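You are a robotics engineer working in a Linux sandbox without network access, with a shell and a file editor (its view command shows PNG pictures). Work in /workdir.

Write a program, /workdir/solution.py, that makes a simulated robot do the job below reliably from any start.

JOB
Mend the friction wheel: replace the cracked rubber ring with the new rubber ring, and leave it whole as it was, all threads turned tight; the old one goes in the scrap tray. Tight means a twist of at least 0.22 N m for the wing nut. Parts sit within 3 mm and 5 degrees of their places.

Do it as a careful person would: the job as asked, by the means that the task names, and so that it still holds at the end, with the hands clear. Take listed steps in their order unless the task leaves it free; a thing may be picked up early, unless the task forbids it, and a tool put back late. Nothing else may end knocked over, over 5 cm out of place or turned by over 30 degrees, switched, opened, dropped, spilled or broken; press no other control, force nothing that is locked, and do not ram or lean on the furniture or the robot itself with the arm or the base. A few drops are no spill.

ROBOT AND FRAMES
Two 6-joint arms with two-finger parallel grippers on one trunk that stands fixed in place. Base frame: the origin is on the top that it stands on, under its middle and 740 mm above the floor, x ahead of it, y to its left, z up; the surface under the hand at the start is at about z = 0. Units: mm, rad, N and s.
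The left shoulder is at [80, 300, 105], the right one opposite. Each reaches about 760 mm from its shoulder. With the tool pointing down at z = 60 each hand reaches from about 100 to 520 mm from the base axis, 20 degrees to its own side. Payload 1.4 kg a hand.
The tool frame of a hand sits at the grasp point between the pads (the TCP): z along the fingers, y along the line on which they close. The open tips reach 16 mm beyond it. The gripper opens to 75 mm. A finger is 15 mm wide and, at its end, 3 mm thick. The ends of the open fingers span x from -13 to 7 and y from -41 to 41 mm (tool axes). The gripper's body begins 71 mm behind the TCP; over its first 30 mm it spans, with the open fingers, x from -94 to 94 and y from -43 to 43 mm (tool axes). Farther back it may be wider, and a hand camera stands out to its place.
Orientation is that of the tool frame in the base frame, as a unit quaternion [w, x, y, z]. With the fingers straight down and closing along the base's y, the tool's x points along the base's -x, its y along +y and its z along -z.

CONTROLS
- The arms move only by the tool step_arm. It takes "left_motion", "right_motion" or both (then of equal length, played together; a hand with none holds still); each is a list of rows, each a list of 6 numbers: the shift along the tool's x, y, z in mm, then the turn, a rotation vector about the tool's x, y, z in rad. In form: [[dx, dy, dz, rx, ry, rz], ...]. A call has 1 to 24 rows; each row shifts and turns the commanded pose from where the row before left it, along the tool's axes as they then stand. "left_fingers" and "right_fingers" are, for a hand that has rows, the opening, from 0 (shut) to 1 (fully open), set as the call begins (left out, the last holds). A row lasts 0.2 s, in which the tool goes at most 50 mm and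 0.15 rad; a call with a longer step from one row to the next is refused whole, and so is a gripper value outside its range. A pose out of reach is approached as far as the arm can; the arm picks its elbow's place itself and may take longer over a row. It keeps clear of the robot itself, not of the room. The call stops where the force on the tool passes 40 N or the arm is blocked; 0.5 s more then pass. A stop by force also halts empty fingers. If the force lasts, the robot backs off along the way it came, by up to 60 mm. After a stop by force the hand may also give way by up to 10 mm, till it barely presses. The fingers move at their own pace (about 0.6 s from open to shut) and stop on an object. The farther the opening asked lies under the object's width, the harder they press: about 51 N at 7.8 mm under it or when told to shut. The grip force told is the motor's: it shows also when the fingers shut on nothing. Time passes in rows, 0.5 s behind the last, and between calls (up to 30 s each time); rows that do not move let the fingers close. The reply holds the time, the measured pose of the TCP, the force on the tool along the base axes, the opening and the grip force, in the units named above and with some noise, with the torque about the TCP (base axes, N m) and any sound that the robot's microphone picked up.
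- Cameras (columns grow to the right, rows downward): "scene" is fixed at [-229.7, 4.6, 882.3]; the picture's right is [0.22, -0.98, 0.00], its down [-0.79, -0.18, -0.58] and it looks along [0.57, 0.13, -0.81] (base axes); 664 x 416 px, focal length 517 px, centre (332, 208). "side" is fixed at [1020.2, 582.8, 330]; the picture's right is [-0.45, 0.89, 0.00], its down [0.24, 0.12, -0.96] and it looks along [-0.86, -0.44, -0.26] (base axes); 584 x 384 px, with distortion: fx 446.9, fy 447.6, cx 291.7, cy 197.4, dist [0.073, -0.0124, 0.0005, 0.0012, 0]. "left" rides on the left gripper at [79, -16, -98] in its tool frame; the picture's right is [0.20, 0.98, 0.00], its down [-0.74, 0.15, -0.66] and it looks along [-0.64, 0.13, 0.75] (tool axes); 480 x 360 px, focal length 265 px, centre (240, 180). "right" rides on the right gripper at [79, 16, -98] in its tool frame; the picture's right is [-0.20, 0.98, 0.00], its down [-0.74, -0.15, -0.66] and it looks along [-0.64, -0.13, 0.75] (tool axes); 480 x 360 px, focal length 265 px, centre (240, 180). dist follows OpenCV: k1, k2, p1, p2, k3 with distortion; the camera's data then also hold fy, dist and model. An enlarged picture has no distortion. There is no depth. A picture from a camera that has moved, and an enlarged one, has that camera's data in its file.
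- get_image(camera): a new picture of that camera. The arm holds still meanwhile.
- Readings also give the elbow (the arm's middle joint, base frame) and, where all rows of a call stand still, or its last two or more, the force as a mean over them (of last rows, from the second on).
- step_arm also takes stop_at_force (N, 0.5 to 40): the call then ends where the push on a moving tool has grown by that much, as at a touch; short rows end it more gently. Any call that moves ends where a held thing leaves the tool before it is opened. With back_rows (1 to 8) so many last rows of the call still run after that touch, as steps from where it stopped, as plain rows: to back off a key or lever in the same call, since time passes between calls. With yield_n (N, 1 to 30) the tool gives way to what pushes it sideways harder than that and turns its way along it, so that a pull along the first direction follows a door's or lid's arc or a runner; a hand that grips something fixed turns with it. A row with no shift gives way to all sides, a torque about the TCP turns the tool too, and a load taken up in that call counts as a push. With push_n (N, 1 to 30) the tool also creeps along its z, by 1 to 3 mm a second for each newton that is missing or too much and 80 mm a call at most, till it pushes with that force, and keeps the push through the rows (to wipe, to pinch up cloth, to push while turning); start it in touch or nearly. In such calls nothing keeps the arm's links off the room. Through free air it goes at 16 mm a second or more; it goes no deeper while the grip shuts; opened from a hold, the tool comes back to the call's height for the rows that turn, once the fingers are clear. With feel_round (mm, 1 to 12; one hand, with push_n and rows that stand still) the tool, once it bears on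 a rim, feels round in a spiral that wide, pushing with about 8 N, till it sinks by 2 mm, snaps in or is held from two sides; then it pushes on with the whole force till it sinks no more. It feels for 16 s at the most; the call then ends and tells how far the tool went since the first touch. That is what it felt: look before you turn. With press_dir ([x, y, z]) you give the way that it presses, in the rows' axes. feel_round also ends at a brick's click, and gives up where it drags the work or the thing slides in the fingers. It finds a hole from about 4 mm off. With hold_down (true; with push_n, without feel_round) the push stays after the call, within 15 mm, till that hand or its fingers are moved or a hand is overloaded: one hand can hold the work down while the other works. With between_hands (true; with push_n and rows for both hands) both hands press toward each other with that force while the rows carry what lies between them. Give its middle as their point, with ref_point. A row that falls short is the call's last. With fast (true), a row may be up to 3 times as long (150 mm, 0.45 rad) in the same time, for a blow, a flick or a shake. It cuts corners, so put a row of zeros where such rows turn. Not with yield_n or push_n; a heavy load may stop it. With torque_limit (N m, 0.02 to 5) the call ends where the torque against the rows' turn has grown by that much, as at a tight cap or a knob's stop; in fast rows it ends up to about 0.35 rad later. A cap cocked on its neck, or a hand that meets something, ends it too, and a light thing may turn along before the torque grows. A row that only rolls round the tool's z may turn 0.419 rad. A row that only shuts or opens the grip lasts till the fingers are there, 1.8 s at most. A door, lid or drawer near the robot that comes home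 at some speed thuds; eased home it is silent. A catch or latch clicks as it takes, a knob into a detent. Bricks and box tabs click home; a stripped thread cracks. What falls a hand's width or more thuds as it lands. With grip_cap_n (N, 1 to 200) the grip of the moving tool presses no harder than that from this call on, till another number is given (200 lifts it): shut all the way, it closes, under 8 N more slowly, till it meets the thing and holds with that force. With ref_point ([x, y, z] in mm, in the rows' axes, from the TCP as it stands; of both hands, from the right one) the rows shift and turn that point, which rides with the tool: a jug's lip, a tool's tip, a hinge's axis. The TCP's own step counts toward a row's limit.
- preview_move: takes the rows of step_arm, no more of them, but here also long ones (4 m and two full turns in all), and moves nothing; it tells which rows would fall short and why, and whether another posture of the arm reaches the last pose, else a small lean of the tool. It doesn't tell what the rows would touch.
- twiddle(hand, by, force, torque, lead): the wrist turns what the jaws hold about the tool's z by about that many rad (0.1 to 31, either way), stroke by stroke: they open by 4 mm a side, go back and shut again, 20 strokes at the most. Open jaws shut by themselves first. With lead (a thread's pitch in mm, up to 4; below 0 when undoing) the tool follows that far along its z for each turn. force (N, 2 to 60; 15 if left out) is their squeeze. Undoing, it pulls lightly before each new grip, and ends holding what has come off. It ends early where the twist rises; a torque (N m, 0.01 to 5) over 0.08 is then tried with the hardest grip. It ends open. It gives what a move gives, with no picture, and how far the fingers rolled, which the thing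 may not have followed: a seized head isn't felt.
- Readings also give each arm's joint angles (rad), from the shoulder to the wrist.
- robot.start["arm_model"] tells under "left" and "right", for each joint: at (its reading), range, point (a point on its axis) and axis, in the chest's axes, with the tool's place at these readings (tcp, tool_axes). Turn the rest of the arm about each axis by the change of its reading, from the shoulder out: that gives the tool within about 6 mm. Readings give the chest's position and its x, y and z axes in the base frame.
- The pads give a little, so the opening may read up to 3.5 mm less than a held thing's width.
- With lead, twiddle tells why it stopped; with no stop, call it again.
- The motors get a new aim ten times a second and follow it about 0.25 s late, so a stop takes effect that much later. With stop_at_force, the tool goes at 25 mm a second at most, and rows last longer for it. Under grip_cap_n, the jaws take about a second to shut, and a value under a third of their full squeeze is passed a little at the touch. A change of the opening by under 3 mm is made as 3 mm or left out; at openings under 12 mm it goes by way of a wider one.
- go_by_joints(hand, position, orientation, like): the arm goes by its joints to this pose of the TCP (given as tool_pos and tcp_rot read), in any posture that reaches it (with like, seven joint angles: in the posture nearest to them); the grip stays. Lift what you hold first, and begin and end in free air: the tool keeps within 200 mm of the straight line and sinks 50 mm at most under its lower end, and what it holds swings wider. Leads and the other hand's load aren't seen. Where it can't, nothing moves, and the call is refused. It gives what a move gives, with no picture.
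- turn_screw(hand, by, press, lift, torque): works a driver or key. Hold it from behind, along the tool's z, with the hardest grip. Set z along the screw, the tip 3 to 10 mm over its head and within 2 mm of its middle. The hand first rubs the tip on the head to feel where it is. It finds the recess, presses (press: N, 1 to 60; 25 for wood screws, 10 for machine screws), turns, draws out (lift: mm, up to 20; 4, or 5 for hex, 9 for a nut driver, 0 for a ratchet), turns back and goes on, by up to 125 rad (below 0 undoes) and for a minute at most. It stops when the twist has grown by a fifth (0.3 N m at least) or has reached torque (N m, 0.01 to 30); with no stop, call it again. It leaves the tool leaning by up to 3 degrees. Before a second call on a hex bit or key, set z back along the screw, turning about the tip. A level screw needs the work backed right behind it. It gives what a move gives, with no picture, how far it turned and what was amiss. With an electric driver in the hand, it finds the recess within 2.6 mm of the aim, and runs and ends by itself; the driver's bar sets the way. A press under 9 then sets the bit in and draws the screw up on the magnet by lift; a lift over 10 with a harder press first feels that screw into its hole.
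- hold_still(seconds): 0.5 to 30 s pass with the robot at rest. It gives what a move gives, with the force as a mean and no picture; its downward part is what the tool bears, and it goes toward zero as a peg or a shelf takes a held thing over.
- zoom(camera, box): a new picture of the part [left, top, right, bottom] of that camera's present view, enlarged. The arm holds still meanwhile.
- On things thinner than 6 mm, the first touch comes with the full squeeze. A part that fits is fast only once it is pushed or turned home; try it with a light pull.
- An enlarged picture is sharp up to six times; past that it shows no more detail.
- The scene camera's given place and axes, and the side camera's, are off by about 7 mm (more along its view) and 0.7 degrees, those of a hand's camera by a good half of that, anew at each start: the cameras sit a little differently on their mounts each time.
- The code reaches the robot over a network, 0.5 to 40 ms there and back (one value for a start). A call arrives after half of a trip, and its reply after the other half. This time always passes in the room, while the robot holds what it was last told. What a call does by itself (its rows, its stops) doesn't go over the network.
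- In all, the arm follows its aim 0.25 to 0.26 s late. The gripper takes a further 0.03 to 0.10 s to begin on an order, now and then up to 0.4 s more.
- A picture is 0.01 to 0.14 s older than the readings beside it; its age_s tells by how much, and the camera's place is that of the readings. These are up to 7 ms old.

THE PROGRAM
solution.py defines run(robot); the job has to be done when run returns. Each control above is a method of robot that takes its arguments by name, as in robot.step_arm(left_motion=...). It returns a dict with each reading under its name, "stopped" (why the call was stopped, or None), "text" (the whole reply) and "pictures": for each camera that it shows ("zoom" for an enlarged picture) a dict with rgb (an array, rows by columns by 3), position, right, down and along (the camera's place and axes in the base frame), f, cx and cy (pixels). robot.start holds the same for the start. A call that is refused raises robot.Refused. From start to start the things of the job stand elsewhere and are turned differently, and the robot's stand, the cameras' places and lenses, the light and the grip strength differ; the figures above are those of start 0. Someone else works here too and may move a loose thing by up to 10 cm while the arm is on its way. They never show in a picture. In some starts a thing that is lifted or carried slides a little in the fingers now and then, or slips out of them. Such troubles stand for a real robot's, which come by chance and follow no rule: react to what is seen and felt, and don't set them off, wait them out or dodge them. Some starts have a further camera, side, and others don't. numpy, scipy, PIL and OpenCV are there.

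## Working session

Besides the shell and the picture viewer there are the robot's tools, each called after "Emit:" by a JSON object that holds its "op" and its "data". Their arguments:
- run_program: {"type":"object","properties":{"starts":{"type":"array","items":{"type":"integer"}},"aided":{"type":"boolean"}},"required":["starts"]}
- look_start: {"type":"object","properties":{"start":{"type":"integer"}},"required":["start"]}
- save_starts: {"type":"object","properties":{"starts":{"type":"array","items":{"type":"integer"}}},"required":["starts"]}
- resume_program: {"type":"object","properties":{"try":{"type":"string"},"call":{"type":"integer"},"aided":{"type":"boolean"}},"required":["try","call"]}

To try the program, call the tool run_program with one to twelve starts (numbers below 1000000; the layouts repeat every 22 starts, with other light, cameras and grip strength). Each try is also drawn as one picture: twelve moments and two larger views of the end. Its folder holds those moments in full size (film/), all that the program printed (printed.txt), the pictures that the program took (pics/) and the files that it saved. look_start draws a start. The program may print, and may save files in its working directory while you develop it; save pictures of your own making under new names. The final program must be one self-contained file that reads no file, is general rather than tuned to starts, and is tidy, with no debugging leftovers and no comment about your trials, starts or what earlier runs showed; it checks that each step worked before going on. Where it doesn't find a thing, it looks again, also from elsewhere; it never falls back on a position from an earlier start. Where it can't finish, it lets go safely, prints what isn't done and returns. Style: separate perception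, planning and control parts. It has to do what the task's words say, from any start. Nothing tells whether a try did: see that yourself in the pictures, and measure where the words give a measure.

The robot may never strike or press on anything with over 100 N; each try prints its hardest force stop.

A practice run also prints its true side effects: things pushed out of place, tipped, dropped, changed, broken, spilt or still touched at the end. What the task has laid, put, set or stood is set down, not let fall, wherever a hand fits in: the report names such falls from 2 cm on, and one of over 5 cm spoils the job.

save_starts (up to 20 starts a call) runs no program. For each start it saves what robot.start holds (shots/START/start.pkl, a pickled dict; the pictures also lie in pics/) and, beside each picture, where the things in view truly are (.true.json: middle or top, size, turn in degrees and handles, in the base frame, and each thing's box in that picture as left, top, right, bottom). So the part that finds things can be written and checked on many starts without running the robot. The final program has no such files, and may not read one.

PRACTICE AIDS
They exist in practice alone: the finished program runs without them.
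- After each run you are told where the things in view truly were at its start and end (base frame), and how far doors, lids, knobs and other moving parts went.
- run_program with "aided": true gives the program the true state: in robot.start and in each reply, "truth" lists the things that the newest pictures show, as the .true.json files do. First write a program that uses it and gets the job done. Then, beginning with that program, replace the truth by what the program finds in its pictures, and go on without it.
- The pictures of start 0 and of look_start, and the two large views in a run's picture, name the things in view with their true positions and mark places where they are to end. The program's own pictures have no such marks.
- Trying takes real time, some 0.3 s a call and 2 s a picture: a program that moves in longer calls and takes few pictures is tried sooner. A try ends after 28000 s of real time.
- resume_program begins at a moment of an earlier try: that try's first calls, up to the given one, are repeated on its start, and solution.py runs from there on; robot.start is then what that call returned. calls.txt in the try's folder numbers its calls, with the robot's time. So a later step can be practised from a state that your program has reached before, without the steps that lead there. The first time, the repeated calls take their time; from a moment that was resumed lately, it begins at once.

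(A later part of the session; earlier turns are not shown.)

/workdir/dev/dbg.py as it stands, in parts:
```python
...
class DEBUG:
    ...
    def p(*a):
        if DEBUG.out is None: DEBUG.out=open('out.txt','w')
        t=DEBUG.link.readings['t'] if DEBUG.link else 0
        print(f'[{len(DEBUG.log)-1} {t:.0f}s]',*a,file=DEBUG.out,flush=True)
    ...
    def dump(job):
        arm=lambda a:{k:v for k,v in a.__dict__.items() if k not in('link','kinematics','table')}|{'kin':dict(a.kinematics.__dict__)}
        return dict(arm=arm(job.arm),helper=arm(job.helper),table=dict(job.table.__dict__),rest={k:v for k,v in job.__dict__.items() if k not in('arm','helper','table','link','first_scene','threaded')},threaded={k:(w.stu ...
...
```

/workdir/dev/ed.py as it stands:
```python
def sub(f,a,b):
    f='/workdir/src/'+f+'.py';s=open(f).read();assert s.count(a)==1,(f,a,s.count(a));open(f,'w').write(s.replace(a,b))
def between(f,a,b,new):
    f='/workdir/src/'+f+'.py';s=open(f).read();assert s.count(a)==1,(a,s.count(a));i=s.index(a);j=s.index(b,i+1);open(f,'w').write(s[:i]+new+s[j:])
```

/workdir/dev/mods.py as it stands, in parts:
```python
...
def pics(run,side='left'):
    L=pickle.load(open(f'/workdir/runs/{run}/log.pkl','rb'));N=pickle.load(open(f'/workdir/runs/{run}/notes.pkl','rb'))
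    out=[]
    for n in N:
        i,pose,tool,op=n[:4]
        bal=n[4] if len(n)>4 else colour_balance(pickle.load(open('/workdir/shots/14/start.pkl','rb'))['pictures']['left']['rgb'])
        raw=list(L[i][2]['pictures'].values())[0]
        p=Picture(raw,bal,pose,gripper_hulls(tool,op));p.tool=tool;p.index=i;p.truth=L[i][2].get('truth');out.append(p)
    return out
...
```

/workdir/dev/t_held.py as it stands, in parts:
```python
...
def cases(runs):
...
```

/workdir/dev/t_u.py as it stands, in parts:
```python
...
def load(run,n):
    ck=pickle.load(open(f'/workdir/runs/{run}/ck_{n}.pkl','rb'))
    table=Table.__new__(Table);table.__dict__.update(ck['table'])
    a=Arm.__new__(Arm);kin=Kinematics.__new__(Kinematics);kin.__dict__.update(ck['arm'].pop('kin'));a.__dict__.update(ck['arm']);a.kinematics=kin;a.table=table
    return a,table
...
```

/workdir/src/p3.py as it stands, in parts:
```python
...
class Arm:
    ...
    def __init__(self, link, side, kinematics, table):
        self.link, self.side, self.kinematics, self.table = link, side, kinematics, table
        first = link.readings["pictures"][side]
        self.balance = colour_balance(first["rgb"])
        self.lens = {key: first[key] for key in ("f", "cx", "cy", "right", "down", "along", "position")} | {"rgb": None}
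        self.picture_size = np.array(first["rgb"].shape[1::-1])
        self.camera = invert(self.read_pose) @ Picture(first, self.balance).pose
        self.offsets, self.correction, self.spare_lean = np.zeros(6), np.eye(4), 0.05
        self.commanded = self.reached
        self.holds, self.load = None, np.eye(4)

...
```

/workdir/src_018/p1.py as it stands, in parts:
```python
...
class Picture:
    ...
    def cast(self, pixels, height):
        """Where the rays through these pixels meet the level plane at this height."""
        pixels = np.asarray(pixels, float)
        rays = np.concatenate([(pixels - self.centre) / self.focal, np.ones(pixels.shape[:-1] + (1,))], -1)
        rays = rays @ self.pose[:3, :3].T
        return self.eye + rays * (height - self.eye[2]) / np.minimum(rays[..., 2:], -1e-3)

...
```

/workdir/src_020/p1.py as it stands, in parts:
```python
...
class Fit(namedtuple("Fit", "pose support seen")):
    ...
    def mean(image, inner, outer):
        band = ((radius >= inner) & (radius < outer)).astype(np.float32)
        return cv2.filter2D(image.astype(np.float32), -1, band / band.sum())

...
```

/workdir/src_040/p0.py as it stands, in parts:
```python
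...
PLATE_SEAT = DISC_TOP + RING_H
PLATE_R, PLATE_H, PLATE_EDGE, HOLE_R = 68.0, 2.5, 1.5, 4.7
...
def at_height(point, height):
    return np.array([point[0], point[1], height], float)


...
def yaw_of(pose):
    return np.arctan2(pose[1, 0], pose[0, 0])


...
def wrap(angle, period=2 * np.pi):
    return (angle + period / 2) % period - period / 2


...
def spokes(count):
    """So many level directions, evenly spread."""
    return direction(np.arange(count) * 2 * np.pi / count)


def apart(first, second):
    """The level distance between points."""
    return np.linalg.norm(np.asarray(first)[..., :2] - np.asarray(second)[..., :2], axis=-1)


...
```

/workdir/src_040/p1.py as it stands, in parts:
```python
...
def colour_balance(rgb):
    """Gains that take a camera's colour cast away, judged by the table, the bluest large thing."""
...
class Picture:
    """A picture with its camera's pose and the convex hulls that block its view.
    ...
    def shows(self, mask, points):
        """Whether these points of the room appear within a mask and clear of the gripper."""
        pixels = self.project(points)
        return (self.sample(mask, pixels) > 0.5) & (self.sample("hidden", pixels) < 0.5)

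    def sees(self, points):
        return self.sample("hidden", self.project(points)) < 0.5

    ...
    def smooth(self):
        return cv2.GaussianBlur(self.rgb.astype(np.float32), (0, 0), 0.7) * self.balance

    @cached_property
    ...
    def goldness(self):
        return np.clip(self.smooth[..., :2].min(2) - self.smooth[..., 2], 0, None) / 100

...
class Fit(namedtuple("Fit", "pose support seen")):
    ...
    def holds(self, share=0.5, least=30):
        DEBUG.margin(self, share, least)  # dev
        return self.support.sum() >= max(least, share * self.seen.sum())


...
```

View /workdir/dev/a.png

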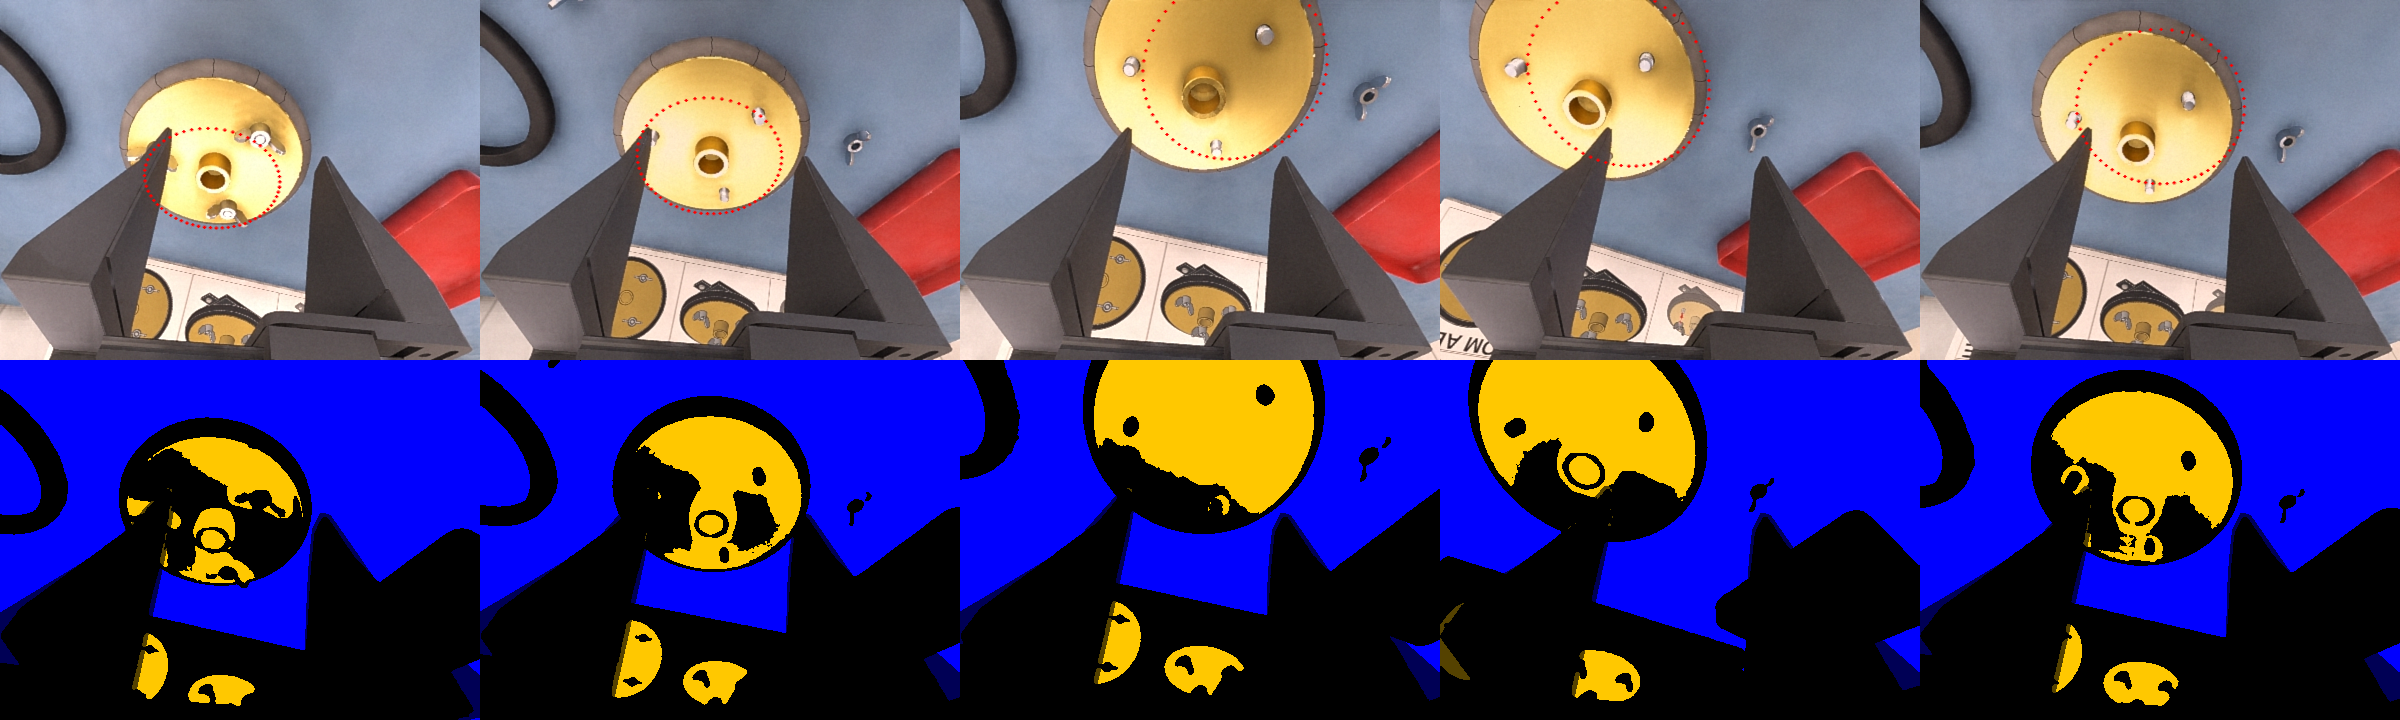

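```bash
cd /workdir && cat > /tmp/v.py <<'EOF'
exec(open('/workdir/dev/mods.py').read())
P={p.index:p for p in pics('041_start146')}
def show(p,pts):
    for n,(x,y) in pts.items():
        s=p.smooth[y,x];r=p.rgb[y-1:y+2,x-1:x+2].reshape(-1,3).mean(0)
        print(p.index,n,r,s,'goldness %.2f'%p.goldness[y,x],'ratio %.2f'%(p.goldness[y,x]*100/(s[:2].max()+20)))
show(P[6],{'glare':(180,150),'glare2':(250,175),'glare3':(190,200),'g4':(170,110),'plate':(230,90),'nut':(261,139),'leaf':(290,310),'leaf2':(200,290),'table':(400,60),'ring':(215,66)})
show(P[189],{'glare':(200,130),'glare2':(230,155),'glare3':(290,140),'plate':(230,20),'stud':(256,147),'leaf':(190,290)})
show(P[194],{'glare':(150,100),'glare2':(260,160),'glare3':(190,160)})
EOF
python /tmp/v.py; grep -n '"gold"\|\.gold\b\|goldness\|_GOLD' src/p*.py | cut -c1-170
```

```text
6 glare [254.33 254.11 198.89] [228.08 254.41 200.76] goldness 0.27 ratio 0.10
6 glare2 [254.78 254.89 210.56] [228.49 254.93 212.21] goldness 0.16 ratio 0.06
6 glare3 [251.78 252.89 164.89] [225.3  253.04 165.9 ] goldness 0.59 ratio 0.22
6 g4 [252.33 250.   174.67] [225.91 249.88 175.66] goldness 0.50 ratio 0.19
6 plate [247.56 195.22  97.44] [222.16 195.24  98.15] goldness 0.97 ratio 0.40
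6 nut [254.67 254.56 246.67] [227.91 254.15 248.02] goldness 0.00 ratio 0.00
6 leaf [222.78 217.56 208.44] [210.03 230.72 224.03] goldness 0.00 ratio 0.00
6 leaf2 [253.78 238.   224.  ] [227.57 237.78 225.71] goldness 0.02 ratio 0.01
6 table [146.11 157.33 180.89] [131.16 157.1  182.22] goldness 0.00 ratio 0.00
6 ring [152.   129.67 118.78] [136.78 130.21 120.01] goldness 0.10 ratio 0.07
189 glare [254.67 248.89 187.  ] [228.38 248.84 188.05] goldness 0.40 ratio 0.15
189 glare2 [254.11 250.78 195.89] [227.8  250.64 197.25] goldness 0.31 ratio 0.11
189 glare3 [253.56 232.89 139.22] [226.74 232.02 139.27] goldness 0.87 ratio 0.35
189 plate [199.89 153.11  69.78] [179.03 153.08  70.13] goldness 0.83 ratio 0.42
189 stud [230.44 211.22 201.56] [203.05 206.52 198.23] goldness 0.05 ratio 0.02
189 leaf [254.44 228.44 213.78] [228.17 228.61 215.16] goldness 0.13 ratio 0.05
194 glare [251.56 230.11 158.22] [225.36 229.98 158.95] goldness 0.66 ratio 0.27
194 glare2 [254.78 236.11 176.56] [228.39 235.96 177.24] goldness 0.51 ratio 0.20
194 glare3 [254.44 235.44 182.22] [228.24 235.61 183.79] goldness 0.44 ratio 0.17
src/p1.py:100:    def goldness(self):
src/p1.py:121:        return (self.goldness * 100 / (self.smooth[..., :2].max(2) + 20) > 0.27) & ~self.red
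src/p1.py:143:        return dull & (self.blueness < -0.02) & ~self.red & ~self.gold
src/p1.py:162:INTO_GOLD, OUT_OF_GOLD = Edge("goldness", 1, 0.15), Edge("goldness", -1, 0.15)
src/p1.py:247:    return [circle((0, 0, height + PLATE_EDGE), PLATE_R, 160, OUT_OF_GOLD),
src/p1.py:254:    return [silhouette(stud, section, eye, False, 32, INTO_GOLD) for stud in STUDS]
src/p1.py:264:    head = silhouette(np.zeros(3), STUD_HEAD, eye, True, 48, INTO_GOLD)
src/p1.py:266:    flanks = [segment(STUD_R * side + [0, 0, STUD_TOP - 5], STUD_R * side + [0, 0, STUD_TOP - 1], side, 6, INTO_GOLD)
src/p1.py:268:    return [Outline(head.points[far], head.along[far], head.outward[far], *INTO_GOLD)] + flanks
src/p1.py:274:            + [circle(STUDS[k] + [0, 0, NUT_SEAT + NUT_H], NUT_R, 32, INTO_GOLD) for k in nuts])
src/p1.py:312:    return spot_round(picture, PLATE_SEAT, [(28, "gold"), (60, "gold"), (90, "table")])
src/p1.py:316:    return spot_round(picture, PLATE_H, [(28, "gold"), (60, "gold"), (78, "table")])
src/p1.py:344:    hits = (picture.sees(points) & ~picture.shows("gold", points)).sum(1)
src/p1.py:396:    return fit_plate(picture, rough_round(picture, near, "gold", [30, 63], [73]))
src/p3.py:340:            yaw = wing_yaw(picture, spot_nut(picture, self.nut[:3, 3], 6).pose, "goldness")
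```

```bash
cd /workdir && cat > dev/glare.py <<'EOF'
exec(open('/workdir/dev/mods.py').read())
import re
R=[]
for d in sorted(glob.glob('runs/0[34]*_start*')):
    run=d[5:]
    try:
        T=open(d+'/out.txt').read().splitlines()
        l=[x for x in T if 'locate plate' in x or 'locate wheel' in x]
        P={p.index:p for p in pics(run)}
    except Exception as e: continue
    o=[x for x in T if ' offsets ' in x]
    if not o: continue
    w=np.array([float(v) for v in re.findall(r'\[([^\]]*)\]',o[0])[2].split()])
    i=int(l[1].split()[0][1:]) if len(l)>1 else None
    ks=[k for k in P if k<=i and P[k].focal<300]
    p=P[max(ks)]
    pts=np.concatenate([r*spokes(48) for r in (25,32,58,63)])+at_height(w,PLATE_SEAT+PLATE_H)
    vis=p.sees(pts)
    R.append((p.shows('gold',pts).sum()/max(vis.sum(),1),p.table_value,*p.balance,run,p.index))
R.sort()
for r in R[:14]: print('cover %.2f table %.2f bal %.2f %.2f %.2f'%r[:5],*r[5:])
A=np.array([r[:5] for r in R]);print(len(R));print(np.percentile(A,[0,5,25,50,75,95,100],axis=0))
EOF
python dev/glare.py
```

```text
cover 0.65 table 1.87 bal 0.97 1.00 0.99 031_start73 186
cover 0.73 table 1.67 bal 0.90 1.00 1.01 041_start146 189
cover 0.73 table 1.53 bal 1.03 1.00 0.95 032_start83 186
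cover 0.74 table 1.77 bal 1.02 1.00 0.97 039_start127 190
cover 0.74 table 1.63 bal 1.03 1.00 0.99 041_start149 189
cover 0.74 table 1.60 bal 1.00 1.00 0.97 037_start105 187
cover 0.74 table 1.72 bal 1.03 1.00 0.95 035_start83 188
cover 0.75 table 1.56 bal 0.97 1.00 1.03 030_start61 222
cover 0.79 table 1.67 bal 0.99 1.00 0.98 038_start117 186
cover 0.82 table 1.91 bal 0.96 1.00 1.00 040_start140 189
cover 0.85 table 1.45 bal 0.98 1.00 0.97 040_start139 187
cover 0.85 table 1.81 bal 1.04 1.00 0.96 035_start95 190
cover 0.86 table 1.23 bal 0.97 1.00 0.99 035_start89 193
cover 0.87 table 1.87 bal 1.03 1.00 0.97 037_start111 183
107
[[0.65 1.06 0.89 1.   0.93]
 [0.74 1.31 0.92 1.   0.94]
 [0.92 1.51 0.97 1.   0.96]
 [0.95 1.67 1.   1.   0.98]
 [0.99 1.79 1.02 1.   1.  ]
 [1.   2.   1.05 1.   1.03]
 [1.   2.1  1.08 1.   1.08]]
```

```bash
cd /workdir && ls -t dev | head -40 && cat dev/dbg.py && cat dev/b.py && sed -n 406,549p src/p1.py
```

```text
glare.py
a.png
pull2.py
pull.py
lint.py
t_hn1.py
held.pkl
t_hn0.py
t_st1.py
stud.pkl
t_st0.py
t_t1.py
tray.pkl
t_t2.py
t_t0.py
t_c2.py
cal.pkl
t_c0.py
t_c.py
t_u.py
tail.py
dbg.py
t_q.py
leaf.py
t_x.py
marg.py
t_p.py
t_z3.py
t_z2.py
t_z.py
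t_y.py
t_w.py
t_s3.py
t_s2.py
rep.sh
t_v.py
last.sh
sm.sh
xm.py
xs.py
import pickle as _pk, time as _tm, traceback as _tb
np.set_printoptions(precision=1,suppress=True,linewidth=200)
class DEBUG:
    log=[];notes=[];fit=None;out=None;link=None;plan=None;CK=None;stop=None;only=None;bow=0
    NAMES={'plate':'clamp plate','wheel':'clamp plate','old ring':'cracked rubber ring','new ring':'new rubber ring','tray':'scrap tray'}
    @staticmethod
    def p(*a):
        if DEBUG.out is None: DEBUG.out=open('out.txt','w')
        t=DEBUG.link.readings['t'] if DEBUG.link else 0
        print(f'[{len(DEBUG.log)-1} {t:.0f}s]',*a,file=DEBUG.out,flush=True)
    @staticmethod
    def things(name):
        for _,_,r in DEBUG.log[::-1]:
            if r.get('truth'): return [([int(v) for v in t['centre']],t['yaw'],t['tilt']) for t in r['truth'] if t['name']==name]
        return []
    @staticmethod
    def truth(name): return DEBUG.things(DEBUG.NAMES[name])
    @staticmethod
    def nut(arm):
        n=DEBUG.things('wing nut')
        return min(n,key=lambda t:np.linalg.norm(np.array(t[0])-arm.position)) if n else None
    @staticmethod
    def desc(T): return None if T is None else f'{T[:3,3]} yaw %.0f tilt %.1f'%tuple(np.degrees([yaw_of(T),tilt_of(T)]))
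    @staticmethod
    def state(arm,tag,ref=np.zeros(3),name='nut',quiet=False):
        DEBUG.p(('  ~' if quiet else '')+tag,'STOP' if arm.link.readings['stopped'] else '','o',arm.opening,'F',arm.force,'T',arm.twist,'p',arm.position-ref,'h %.0f'%np.degrees(wrap(heading_of(arm.pose)-arm.azimuth(arm.position))),DEBUG.nut(arm) if name.startswith('nut') else DEBUG.truth(name))
    @staticmethod
    def margin(fit,share,least):
        if DEBUG.link:
            names=[f.name for f in _tb.extract_stack()[-6:-2]]
            DEBUG.p('  ~holds','>'.join(names[-3:]),'%.2f'%(fit.support.sum()/max(least,share*fit.seen.sum())),fit.support,fit.seen)
    @staticmethod
    def extra():
        return [l for l in DEBUG.link.readings['text'].split('\n') if not (l.split(':')[0].startswith(('left_','right_','chest')) or l.startswith(('t:','head pan')) or 'joints allow' in l)]
    @staticmethod
    def save():
        _pk.dump(DEBUG.log,open('log.pkl','wb'));_pk.dump(DEBUG.notes,open('notes.pkl','wb'))
    @staticmethod
    def dump(job):
        arm=lambda a:{k:v for k,v in a.__dict__.items() if k not in('link','kinematics','table')}|{'kin':dict(a.kinematics.__dict__)}
        return dict(arm=arm(job.arm),helper=arm(job.helper),table=dict(job.table.__dict__),rest={k:v for k,v in job.__dict__.items() if k not in('arm','helper','table','link','first_scene','threaded')},threaded={k:(w.stud,w.height) for k,w in job.threaded.items()})
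    @staticmethod
    def begin(job,steps):
        DEBUG.link=job.link
        if DEBUG.CK: steps=[s for s in job.steps()][-DEBUG.CK['left']:]
        return steps
    @staticmethod
    def step(job,steps):
        DEBUG.p('=====',steps[0][0],'(ck %d)'%len(steps))
        _pk.dump(DEBUG.dump(job)|{'left':len(steps)},open('ck_%d.pkl'%len(steps),'wb'))
        if DEBUG.stop and steps[0][0].startswith(DEBUG.stop): raise SystemExit
#!/usr/bin/env python3
# b.py [ck=path] [stop=prefix] [patch=file] | final
import sys,zlib,base64,py_compile
a=dict(x.split('=',1) if '=' in x else (x,'') for x in sys.argv[1:])
R=lambda f:open('/workdir/'+f).read()
parts=[R(f'src/p{k}.py') for k in range(5)]
if 'final' in a:
    import re
    s='\n'.join(parts)
    s=''.join(l for l in s.splitlines(True) if not l.rstrip().endswith('# dev'))
    s=re.sub(r'\n{4,}','\n\n\n',s)
else:
    s=parts[0]+R('dev/dbg.py')+''.join(parts[1:])+R('dev/tail.py')
    if 'ck' in a: s+='DEBUG.CK=%r\n'%base64.b64encode(zlib.compress(open(a['ck'],'rb').read())).decode()
    if 'stop' in a: s+='DEBUG.stop=%r\n'%a['stop']
    if 'patch' in a: s+=R(a['patch'])
open('/workdir/solution.py','w').write(s);py_compile.compile('/workdir/solution.py',doraise=True)

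def find_ring(picture, near, mask):
    middle = rough_round(picture, near, mask, [63, 73], [50, 86])
    return fit_ring(picture, middle @ shift(z=-RING_H / 2), mask, slack=6.0, share=0.5)


def find_tray(picture, pose):
    """A label may cover the middle of a side, so only the ends count; two sides that meet fix the tray's place."""
    for reaches in ([30, 15], [6, 3]):
        sides = silhouette(np.zeros(3), TRAY_SECTION, apply(invert(pose), picture.eye), True, 4, ANY_EDGE)
        outlines = [segment(middle + end * 42 * along, middle + end * 84 * along, outward, 15, OUT_OF_RED)
                    for middle, along, outward in zip(*sides[:3]) for end in (-1, 1)]
        fit = fit_outlines(picture, pose, outlines, reaches, [15, 15, 3, 0.01, 0.01, 0.09])
        pose = fit.pose
    return pose if fit.support.reshape(2, 2, 2).sum((0, 2)).min() >= 10 and fit.holds(0.6) else None


def wing_yaw(picture, nut, feature):
    """The turn of an upright nut that lays the crests of its wings on the least of a background's feature."""
    crests = np.array([(side * x, y, z) for x, z in WING_CREST for side in (-1, 1) for y in (-1, 0, 1)])
    yaws = np.radians(np.arange(0, 180, 3.0))
    points = np.array([apply(nut @ spin(yaw), crests) for yaw in yaws])
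    values = picture.sample(feature, picture.project(points))
    background = np.nanmedian(values)
    evidence = np.where(picture.sees(points), background - values, 0).sum(1)
    return yaws[np.convolve(np.tile(evidence, 3), np.ones(3), "same")[60:120].argmax()]


def nut_outlines(outer=ANY_EDGE, inner=ANY_EDGE):
    """The edges of a nut's top face; its flanks mirror what is round it."""
    return [circle((0, 0, NUT_H), NUT_R, 60, outer), circle((0, 0, NUT_H), NUT_BORE, 40, inner)]


def patch(middle, extent, cell):
    steps = np.arange(-extent, extent + cell / 2, cell)
    return np.stack(np.meshgrid(steps, steps, [0.0], indexing="ij"), -1)[:, :, 0] + middle


def grey_at(picture, points):
    return np.nan_to_num(picture.sample("greyness", picture.project(points))) * picture.sees(points)


def band_mean(image, inner, outer, cell):
    """For each cell of an image, the mean between two distances round it."""
    radius = apart(patch(np.zeros(3), cell * np.ceil(outer / cell), cell), [0, 0])
    band = ((radius >= inner) & (radius < outer)).astype(np.float32)
    return cv2.filter2D(image.astype(np.float32), -1, band / band.sum())


def spot_nut(picture, near, within):
    """The upright nut that shows best within so far of a place: a grey top round a bore."""
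    points = patch(near + [0, 0, NUT_H], within + 12, 0.7)
    grey = grey_at(picture, points)
    scores = band_mean(grey, NUT_BORE + 0.5, NUT_R - 0.5, 0.7) - band_mean(grey, NUT_R + 1, NUT_R + 4, 0.7)
    scores *= (apart(points, near) < within) * band_mean(picture.sees(points), 0, NUT_R + 4, 0.7)
    best = np.unravel_index(scores.argmax(), scores.shape)
    return Spot(flat(at_height(points[best], near[2])), scores[best])


def find_nut(picture, near, within):
    """A nut standing on the table, with x along its wings."""
    spot = spot_nut(picture, near, within)
    if spot.score < 0.3:
        return None
    outlines = nut_outlines(Edge("blueness", 1, 0.04), Edge("blueness", -1, 0.04))
    fit = fit_outlines(picture, spot.pose, outlines, [5, 3, 2], [2, 2, 1, 0, 0, 0])
    return fit.pose @ spin(wing_yaw(picture, fit.pose, "blueness")) if fit.holds(0.35, 25) else None


def nut_height(picture, stud):
    """How high the underside of the nut on a stud is; None if the stud is bare."""
    spot = spot_nut(picture, at_height(stud, (NUT_SEAT + STUD_TOP) / 2), 8)
    top = apply(spot.pose, [0, 0, NUT_H])
    drop = (picture.eye[2] - top[2]) * apart(picture.eye, stud) / apart(picture.eye, top)
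    return picture.eye[2] - drop - NUT_H if spot.score > 0.54 else None


def spot_stray_nut(picture, near, within):
    """The lone grey patch that shows best within so far of a point of the ground."""
    points = patch(near + [0, 0, 8], within + 40, 2.0)
    grey, seen = grey_at(picture, points), band_mean(picture.sees(points), 26, 36, 2.0)
    around = band_mean(grey, 26, 36, 2.0) / (seen + 0.01)
    scores = band_mean(grey, 0, 10, 2.0) + band_mean(grey, 0, 20, 2.0) - 4 * around
    scores *= (apart(points, near) < within) & (seen > 0.2)
    best = np.unravel_index(scores.argmax(), scores.shape)
    return Spot(flat(at_height(points[best], near[2])), scores[best])


def grounded(nut):
    """A nut's pose, moved up or down till it touches the table."""
    return shift(z=-np.concatenate(nut_hulls(nut))[:, 2].min()) @ nut


# A nut comes to rest upright, on its flank, on the tips of its wings, or upside down.
NUT_RESTS = [grounded(from_step([0, 0, 0, tilt, 0, 0]) @ shift(z=-NUT_H)) for tilt in np.radians([0, 99, 119, 180])]


def nut_image(pose, eye, cell):
    """Where on the ground a nut looks grey from an eye; a standing one does so only with the faces that look up."""
    size, hulls, shades = int(35 / cell), nut_hulls(pose), [1, 1, 1]
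    if abs(pose[2, 2]) > 0.99:
        outer, height, edge = (NUT_R, NUT_H, slice(0, 8)) if pose[2, 2] > 0 else (NUT_FOOT_R, 0, slice(8, None))
        face, bore = (apply(pose, round_hull((0, 0), (radius, height))) for radius in (outer, NUT_BORE))
        hulls, shades = hulls + [face, bore, hulls[0][edge], hulls[1][edge]], [0.25, 0.25, 0.25, 1, 0.25, 1, 1]
    image = np.zeros((2 * size + 1, 2 * size + 1), np.float32)
    for hull, shade in zip(hulls, shades):
        ground = hull + (hull - eye) * hull[:, 2:] / (eye[2] - hull[:, 2:])
        cv2.fillConvexPoly(image, cv2.convexHull((ground[:, 1::-1] / cell + size).round().astype(np.int32)), shade)
    return image


def match_nut(picture, ground, cell=0.7):
    """The resting nut near a point of the ground that is most like what is grey there."""
    points, places = patch(ground, 35 + 14, cell), patch(ground, 14, cell)
    seen, grey = picture.sees(points).astype(np.float32), grey_at(picture, points).astype(np.float32)
    best = Spot(None, -np.inf)
    for pose in [spin(yaw) @ rest for rest in NUT_RESTS for yaw in np.radians(np.arange(0, 360, 5))]:
        image = nut_image(pose, picture.eye - ground, cell)
        overlap = cv2.matchTemplate(grey, image, cv2.TM_CCORR)
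        weight = cv2.matchTemplate(seen, image ** 2, cv2.TM_CCORR)
        scores = overlap / np.sqrt(np.maximum(weight, 0.7 * np.sum(image ** 2)))
        at = np.unravel_index(scores.argmax(), scores.shape)
        if scores[at] > best.score:
            best = Spot(shift(*places[at]) @ pose, scores[at])
    return best._replace(score=best.score / (np.linalg.norm(grey[apart(points, best.pose[:3, 3]) < 30]) + 1))


def fit_held_nut(picture, pose):
    """A nut between the fingers, which fix its place along y but may have let it slide along x."""
    outlines = nut_outlines()
    trials = [fit_outlines(picture, pose @ shift(x=slide), outlines, [14, 7, 4], [3, 0.3, 3, 0, 0, 0])
              for slide in range(-6, 7, 3)]
    best = max(trials, key=lambda trial: trial.support.sum())
    fit = fit_outlines(picture, best.pose, outlines, [5, 2], [2, 0.3, 2, 0, 0.05, 0])
    return fit.pose if fit.holds(0.45, 30) else None


def fit_stud(picture, stud):
    """The place of a bare stud that stands out of the plate."""
    outlines = stud_head_outlines(picture.eye - stud)
    fit = fit_outlines(picture, flat(stud), outlines, np.geomspace(picture.focal / 35, 2, 6), [3, 3, 0, 0, 0, 0])
    return fit.pose[:3, 3] if fit.holds(0.55, 20) else None
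```

Emit:
{"op": "save_starts", "data": {"starts": [127,130,132,133,134,135,136,137,138,139,140,141,142,143,144,145,146,147,148,149]}}

```text
shots/127: start.pkl, pics/000_scene.true.json, pics/000_right.true.json, pics/000_left.true.json, pics/000_side.true.json
shots/130: start.pkl, pics/000_scene.true.json, pics/000_right.true.json, pics/000_left.true.json, pics/000_side.true.json
shots/132: start.pkl, pics/000_scene.true.json, pics/000_right.true.json, pics/000_left.true.json, pics/000_side.true.json
shots/133: start.pkl, pics/000_scene.true.json, pics/000_right.true.json, pics/000_left.true.json, pics/000_side.true.json
shots/134: start.pkl, pics/000_scene.true.json, pics/000_right.true.json, pics/000_left.true.json, pics/000_side.true.json
shots/135: start.pkl, pics/000_scene.true.json, pics/000_right.true.json, pics/000_left.true.json, pics/000_side.true.json
shots/136: start.pkl, pics/000_scene.true.json, pics/000_right.true.json, pics/000_left.true.json, pics/000_side.true.json
shots/137: start.pkl, pics/000_scene.true.json, pics/000_right.true.json, pics/000_left.true.json, pics/000_side.true.json
shots/138: start.pkl, pics/000_scene.true.json, pics/000_right.true.json, pics/000_left.true.json, pics/000_side.true.json
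shots/139: start.pkl, pics/000_scene.true.json, pics/000_right.true.json, pics/000_left.true.json, pics/000_side.true.json
shots/140: start.pkl, pics/000_scene.true.json, pics/000_right.true.json, pics/000_left.true.json, pics/000_side.true.json
shots/141: start.pkl, pics/000_scene.true.json, pics/000_right.true.json, pics/000_left.true.json, pics/000_side.true.json
shots/142: start.pkl, pics/000_scene.true.json, pics/000_right.true.json, pics/000_left.true.json, pics/000_side.true.json
shots/143: start.pkl, pics/000_scene.true.json, pics/000_right.true.json, pics/000_left.true.json, pics/000_side.true.json
shots/144: start.pkl, pics/000_scene.true.json, pics/000_right.true.json, pics/000_left.true.json, pics/000_side.true.json
shots/145: start.pkl, pics/000_scene.true.json, pics/000_right.true.json, pics/000_left.true.json, pics/000_side.true.json
shots/146: start.pkl, pics/000_scene.true.json, pics/000_right.true.json, pics/000_left.true.json, pics/000_side.true.json
shots/147: start.pkl, pics/000_scene.true.json, pics/000_right.true.json, pics/000_left.true.json, pics/000_side.true.json
shots/148: start.pkl, pics/000_scene.true.json, pics/000_right.true.json, pics/000_left.true.json, pics/000_side.true.json
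shots/149: start.pkl, pics/000_scene.true.json, pics/000_right.true.json, pics/000_left.true.json, pics/000_side.true.json
```

```bash
cd /workdir && cp -r src src_041 && cat dev/tail.py && tail -25 src/p4.py && ls shots | wc -l && du -sh runs/041_start146/log.pkl && df -h /workdir | tail -1 && free -g | head -2
```

```text
_run=run
def run(robot):
    t=_tm.time();DEBUG.log.append(('start',{},robot.start))
    if DEBUG.CK:
        import base64,zlib
        ck=DEBUG.CK=_pk.loads(zlib.decompress(base64.b64decode(DEBUG.CK)))
        def init(job,robot):
            job.link=Link(robot);job.link.call('hold_still',seconds=0.5);job.__dict__.update(ck['rest'])
            job.table=Table.__new__(Table);job.table.__dict__.update(ck['table'])
            for k in('arm','helper'):
                a=Arm.__new__(Arm);kin=Kinematics.__new__(Kinematics);kin.__dict__.update(ck[k].pop('kin'));a.__dict__.update(ck[k]);a.kinematics=kin;a.link=job.link;a.table=job.table;setattr(job,k,a)
            job.first_scene=job.scene();job.threaded={k:Wrench(job.arm,k,*v) for k,v in ck.get('threaded',{}).items()}
        Job.__init__=init
    try: _run(robot)
    except SystemExit: pass
    except Exception: DEBUG.p('CRASH',_tb.format_exc())
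    finally: DEBUG.p('real',_tm.time()-t);DEBUG.save()
    def let_go(self):
        """Sets down what a hand still holds, and draws the hands back."""
        for arm in (self.arm, self.helper):
            if arm.holds:
                arm.lower(shift(z=-(arm.pose @ arm.load)[2, 3]) @ arm.pose)
            arm.release(max(arm.opening, min(arm.opening + 15, HUB_OPENING)))
            arm.retreat()


def run(robot):
    job = Job(robot)
    steps = job.steps()
    steps = DEBUG.begin(job, steps)  # dev
    try:
        while steps:
            DEBUG.step(job, steps)  # dev
            job.attempt(steps[0][1])
            steps.pop(0)
    except (Failed, robot.Refused) as failure:
        print(f"Stopped, as {failure}. Not done: {'; '.join(name for name, _ in steps)}.")
        DEBUG.p('FAILED', failure)  # dev
    try:
        job.attempt(job.let_go)
    except (Failed, robot.Refused) as failure:
        print(f"The hands are not clear, as {failure}.")
60
54M	runs/041_start146/log.pkl
/dev/vda        252G   16G   66G  19% /
               total        used        free      shared  buff/cache   available
Mem:               3           0           3           0           0           3
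```

```bash
cd /workdir && mkdir -p /workdir/cases && cat > dev/replay.py <<'EOF'
# replay.py SRC run... : records the perception calls of recorded runs
import sys,pickle,glob,os,re,functools
src=sys.argv[1]
text='\n'.join(open(f).read() for f in sorted(glob.glob(f'/workdir/{src}/p*.py')))
text=''.join(l for l in text.splitlines(True) if not l.rstrip().endswith('# dev'))
NAMES='find_wheel find_plate fit_plate find_ring fit_ring find_tray find_nut nut_height wing_yaw spot_nut fit_held_nut fit_stud fit_fingers fit_outlines spot_wheel spot_plate spot_ring spot_tray match_nut spot_stray_nut'.split()
for n in NAMES: text=text.replace(f'\ndef {n}(',f'\n@REC\ndef {n}(')
for run in sys.argv[2:]:
    L=pickle.load(open(f'/workdir/runs/{run}/log.pkl','rb'));cases=[];depth=[0]
    index={id(p['rgb']):(i,c) for i,(_,_,r) in enumerate(L) for c,p in (r.get('pictures') or {}).items()}
    def plain(x):
        if isinstance(x,tuple) and hasattr(x,'_fields'): return {'_t':type(x).__name__,'v':[plain(v) for v in x]}
        if isinstance(x,list): return [plain(v) for v in x]
        return x
    def REC(f):
        @functools.wraps(f)
        def g(p,*a,**k):
            depth[0]+=1
            try: r=f(p,*a,**k)
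            finally: depth[0]-=1
            if not depth[0]: cases.append((f.__name__,index[id(p.rgb)],p.balance,p.pose,list(p.hulls),[plain(x) for x in a],k,plain(r)))
            return r
        return g
    G={'REC':REC};exec(compile(text,src,'exec'),G)
    class Robot:
        start=L[0][2];i=0
        class Refused(Exception): pass
        def __getattr__(s,c):
            def f(**k):
                s.i+=1
                assert L[s.i][0]==c,(s.i,c,L[s.i][0])
                return L[s.i][2]
            return f
    r=Robot()
    try: G['run'](r)
    except Exception as e: print('diverged',repr(e))
    raws={c[1]:L[c[1][0]][2]['pictures'][c[1][1]] for c in cases}
    pickle.dump((cases,raws,L[0][2]['pictures']),open(f'/workdir/cases/{run}.pkl','wb'));print(run,r.i,len(L)-1,len(cases),flush=True)
EOF
(time python dev/replay.py src_041 041_start146 041_start149) 2>&1 | tail -8
```

```text
Stopped, as the plate is nowhere to be seen. Not done: take off the clamp plate; lay the cracked ring in the scrap tray; seat the new ring; put the clamp plate back; screw nut 1 back on; screw nut 2 back on; screw nut 3 back on; check that nut 1 is tight; check that nut 2 is tight; check that nut 3 is tight; check the mended wheel.
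041_start146 323 323 155
041_start149 564 564 118

real	1m14.591s
user	1m13.037s
sys	0m1.744s
```

```bash
cd /workdir && export OMP_NUM_THREADS=1 OPENBLAS_NUM_THREADS=1 && (python dev/replay.py src_041 $(ls runs | grep ^041 | grep -v "146\|149") > /tmp/r1.txt 2>&1; python dev/replay.py src_038 038_start117 >> /tmp/r1.txt 2>&1) & (cd /workdir; export OMP_NUM_THREADS=1 OPENBLAS_NUM_THREADS=1; python dev/replay.py src_040 040_start130 040_start133 040_start134 040_start135 040_start138 040_start139 040_start140 040_start141 040_start142 > /tmp/r2.txt 2>&1; python dev/replay.py src_039 039_start127 >> /tmp/r2.txt 2>&1); wait; cat /tmp/r1.txt /tmp/r2.txt
```

```text
041_start116 609 609 123
041_start132 590 590 123
041_start136 572 572 121
041_start137 557 557 116
041_start143 549 549 117
041_start144 555 555 116
041_start145 564 564 117
041_start147 558 558 121
041_start148 581 581 121
041_start150 552 552 117
038_start117 565 565 116
040_start130 608 608 124
040_start133 563 563 121
040_start134 554 554 119
040_start135 605 605 126
040_start138 618 618 126
040_start139 563 563 117
040_start140 550 550 114
040_start141 547 547 116
040_start142 558 558 116
039_start127 579 579 116
```

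```bash
cd /workdir && cat > dev/stress.py <<'EOF'
# stress.py SRC cond[,cond] [fn,fn] [run filter]
import sys,pickle,glob,os,collections
os.environ['OMP_NUM_THREADS']=os.environ['OPENBLAS_NUM_THREADS']='1'
src=sys.argv[1]
text='\n'.join(open(f).read() for f in sorted(glob.glob(f'/workdir/{src}/p*.py')))
exec(''.join(l for l in text.splitlines(True) if not l.rstrip().endswith('# dev')))
cv2.setNumThreads(1);np.set_printoptions(precision=1,suppress=True,linewidth=200)
def un(x):
    if isinstance(x,dict) and '_t' in x: return globals()[x['_t']](*[un(v) for v in x['v']])
    if isinstance(x,list): return [un(v) for v in x]
    return x
def cond(c,tv):
    g=min(1.25,2.1/tv)
    gain={'bright':[g]*3,'warm':[g*1.06,g,max(1,g*.95)],'cool':[max(1,g*.94),g,g*1.05],'dark':[max(.7,1.0/tv)]*3,'vbright':[min(1.45,2.25/tv)]*3}.get(c,[1,1,1])
    def f(rgb):
        x=rgb.astype(np.float32)*np.float32(gain)
        if c=='blur': x=cv2.GaussianBlur(x,(0,0),0.9)
        if c=='noise': x=x+np.random.default_rng(1).normal(0,5,x.shape)
        if c=='pale': x=x.mean(2,keepdims=True)*.15+x*.85
        return np.clip(x,0,255).astype(np.uint8)
    return f
def differs(name,a,b,args):
    if name=='fit_outlines' or name=='fit_fingers':
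        sh=(0.6,58) if name=='fit_fingers' else ()
        if a.holds(*sh)!=b.holds(*sh): return 'holds %s'%b.holds(*sh)
        if not a.holds(*sh): return
        if name=='fit_outlines' and (a.support[3:]>=10).sum()>(b.support[3:]>=10).sum(): return 'support %s %s'%(a.support,b.support)
        a,b=a.pose,b.pose
    if isinstance(a,Spot):
        if a.score<(0.3 if 'nut' in name else 0.1): return
        if b.score<(0.3 if 'nut' in name else 0.1): return 'score %.2f>%.2f'%(a.score,b.score)
        d=apart(a.pose[:3,3],b.pose[:3,3]);return 'moved %.0f'%d if d>(3 if 'nut' in name else 35) else None
    if (a is None)!=(b is None): return 'lost' if b is None else 'gained'
    if a is None: return
    if name=='wing_yaw': d=np.degrees(abs(wrap(a-b,np.pi)));return 'yaw %.0f'%d if d>12 else None
    if name=='nut_height': return 'dh %.1f'%(b-a) if abs(a-b)>3 else None
    if name=='fit_stud': return 'd %s'%(b-a) if np.linalg.norm(a-b)>1 else None
    d=b[:3,3]-a[:3,3]
    if np.linalg.norm(d[:2])>2 or abs(d[2])>4: return 'd %s'%d
    per={'find_wheel':2*np.pi/3,'fit_plate':2*np.pi/3,'find_plate':2*np.pi/3,'find_nut':np.pi}.get(name)
    if per and np.degrees(abs(wrap(yaw_of(a)-yaw_of(b),per)))>(10 if 'nut' in name else 2): return 'yaw %.0f'%np.degrees(wrap(yaw_of(a)-yaw_of(b),per))
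def each(c,fns,flt=''):
    for f in sorted(glob.glob(f'/workdir/cases/*{flt}*.pkl')):
        cases,raws,start=pickle.load(open(f,'rb'))
        bal0={k:colour_balance(p['rgb']) for k,p in start.items()};T={};B={}
        for k in ('left','right','scene'):
            tv=[Picture(raws[x[1]],bal0[k]).table_value for x in cases[:40] if np.allclose(x[2],bal0[k],atol=2e-3)][::4]
            T[k]=cond(c,np.percentile(tv,75) if tv else 1.7);B[k]=colour_balance(T[k](start[k]['rgb']))
        for n,(name,key,bal,pose,hulls,a,kw,res) in enumerate(cases):
            if fns and name not in fns: continue
            k=min(T,key=lambda k:np.abs(bal0[k]-bal).sum())
            raw=dict(raws[key]);raw['rgb']=T[k](raw['rgb'])
            yield os.path.basename(f)[:-4],n,key,name,Picture(raw,B[k],pose,hulls),[un(x) for x in a],kw,un(res)
if __name__=='__main__':
  for c in sys.argv[2].split(','):
    N=collections.Counter();Bad=collections.defaultdict(list)
    for run,n,key,name,p,a,kw,res in each(c,[x for x in (sys.argv[3] if len(sys.argv)>3 else '').split(',') if x],*sys.argv[4:]):
        d=differs(name,res,globals()[name](p,*a,**kw),a);N[name]+=1
        if d: Bad[name].append(f'{run[9:]}:{key[0]} {d}')
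    print('==',c)
    for name in N: print(f'{name} {len(Bad[name])}/{N[name]}',' | '.join(Bad[name][:9]),flush=True)
EOF
(timeout 560 python dev/stress.py src_041 bright find_wheel,find_plate,fit_plate,fit_stud,wing_yaw,nut_height,spot_nut,fit_held_nut,fit_outlines,find_nut > /tmp/s1.txt 2>&1 &  timeout 560 python dev/stress.py src_041 warm find_wheel,find_plate,fit_plate,fit_stud,wing_yaw,nut_height,spot_nut,fit_held_nut,fit_outlines,find_nut > /tmp/s2.txt 2>&1; wait); cut -c1-330 /tmp/s1.txt /tmp/s2.txt
```

```text
== bright
fit_outlines 2/97 132:118 support [123  48  32  11  27  21] [123  48  32   9  27  24] | 143:32 support [126  48  32  24  10   0] [129  48  32  24   7   0]
find_wheel 1/161 146:6 lost
nut_height 0/270 
spot_nut 0/270 
wing_yaw 0/270 
fit_held_nut 0/136 
find_nut 0/202 
find_plate 0/125 
fit_plate 0/89 
fit_stud 0/134 
== warm
fit_outlines 1/97 145:87 support [135  48  28  11  28  25] [135  48  28   8  28  25]
find_wheel 1/161 146:6 lost
nut_height 0/270 
spot_nut 0/270 
wing_yaw 0/270 
fit_held_nut 0/136 
find_nut 0/202 
find_plate 4/125 117:320 d [ 2.   1.7 -1.5] | 135:350 lost | 141:186 d [ 2.2  2.1 -2.5] | 141:303 lost
fit_plate 0/89 
fit_stud 0/134 
```

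```bash
cd /workdir && cat > /tmp/e.py <<'EOF'
exec(open('/workdir/dev/ed.py').read())
sub('p1','''        return cv2.GaussianBlur(self.rgb.astype(np.float32), (0, 0), 0.7) * self.balance
''','''        """The colours without grain and cast. A channel at the top of its range is taken for the strongest."""
        blurred = cv2.GaussianBlur(self.rgb.astype(np.float32), (0, 0), 0.7)
        colours, clipped = blurred * self.balance, np.clip((blurred - 235) / 18, 0, 1)
        return colours + clipped * (colours.max(2, keepdims=True) - colours)
''')
sub('p1','''        return (self.goldness * 100 / (self.smooth[..., :2].max(2) + 20) > 0.27) & ~self.red
''','''        """Glare washes the brass out, so that a fainter tint counts there."""
        tint = self.goldness * 100 / (self.smooth[..., :2].max(2) + 20)
        return (tint > np.interp(self.smooth[..., 1], [195, 245], [0.27, 0.1])) & ~self.red
''')
EOF
python /tmp/e.py; cat > /tmp/v.py <<'EOF'
import sys;sys.argv=['x','src']
__name__='lib'
exec(open('/workdir/dev/stress.py').read())
ims=[];ms=[]
for c,flt,ks in (('base','146',(6,189)),('vbright','146',(189,)),('vbright','149',None),('vbright','127',None),('warm','135',(350,)),('warm','141',(303,))):
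    for run,n,key,name,p,a,kw,res in each(c,['find_plate','find_wheel'],flt):
        if (key[0] in ks) if ks else name=='find_plate':
            r=globals()[name](p,*a);print(c,run,key,None if r is None else r[:3,3],None if res is None else res[:3,3])
            ims.append(p.rgb[...,::-1].copy());m=np.zeros_like(p.rgb);m[p.gold]=(0,200,255);m[p.table]=(255,0,0);m[p.hidden>0]//=3;ms.append(m)
            if not ks: break
M=np.vstack([np.hstack(ims[:4]),np.hstack(ms[:4]),np.hstack(ims[4:]+[ims[0]*0]),np.hstack(ms[4:]+[ims[0]*0])]);cv2.imwrite('/workdir/dev/a.png',M)
EOF
python /tmp/v.py
```

```text
base 041_start146 (6, 'left') [339.8  86.8   2.5] [339.6  87.2   3.2]
base 041_start146 (189, 'left') [332.6  86.   46.8] None
vbright 041_start146 (189, 'left') None None
vbright 041_start149 (189, 'left') [405.  169.8  46.8] [405.  169.8  46.8]
vbright 039_start127 (190, 'left') [404.5 169.9  47.5] [404.9 169.9  46.7]
warm 040_start135 (350, 'left') [367.  200.   47.6] [367.1 200.1  47.3]
warm 040_start141 (303, 'left') [437.9 199.9  47. ] [437.9 199.9  47. ]
```

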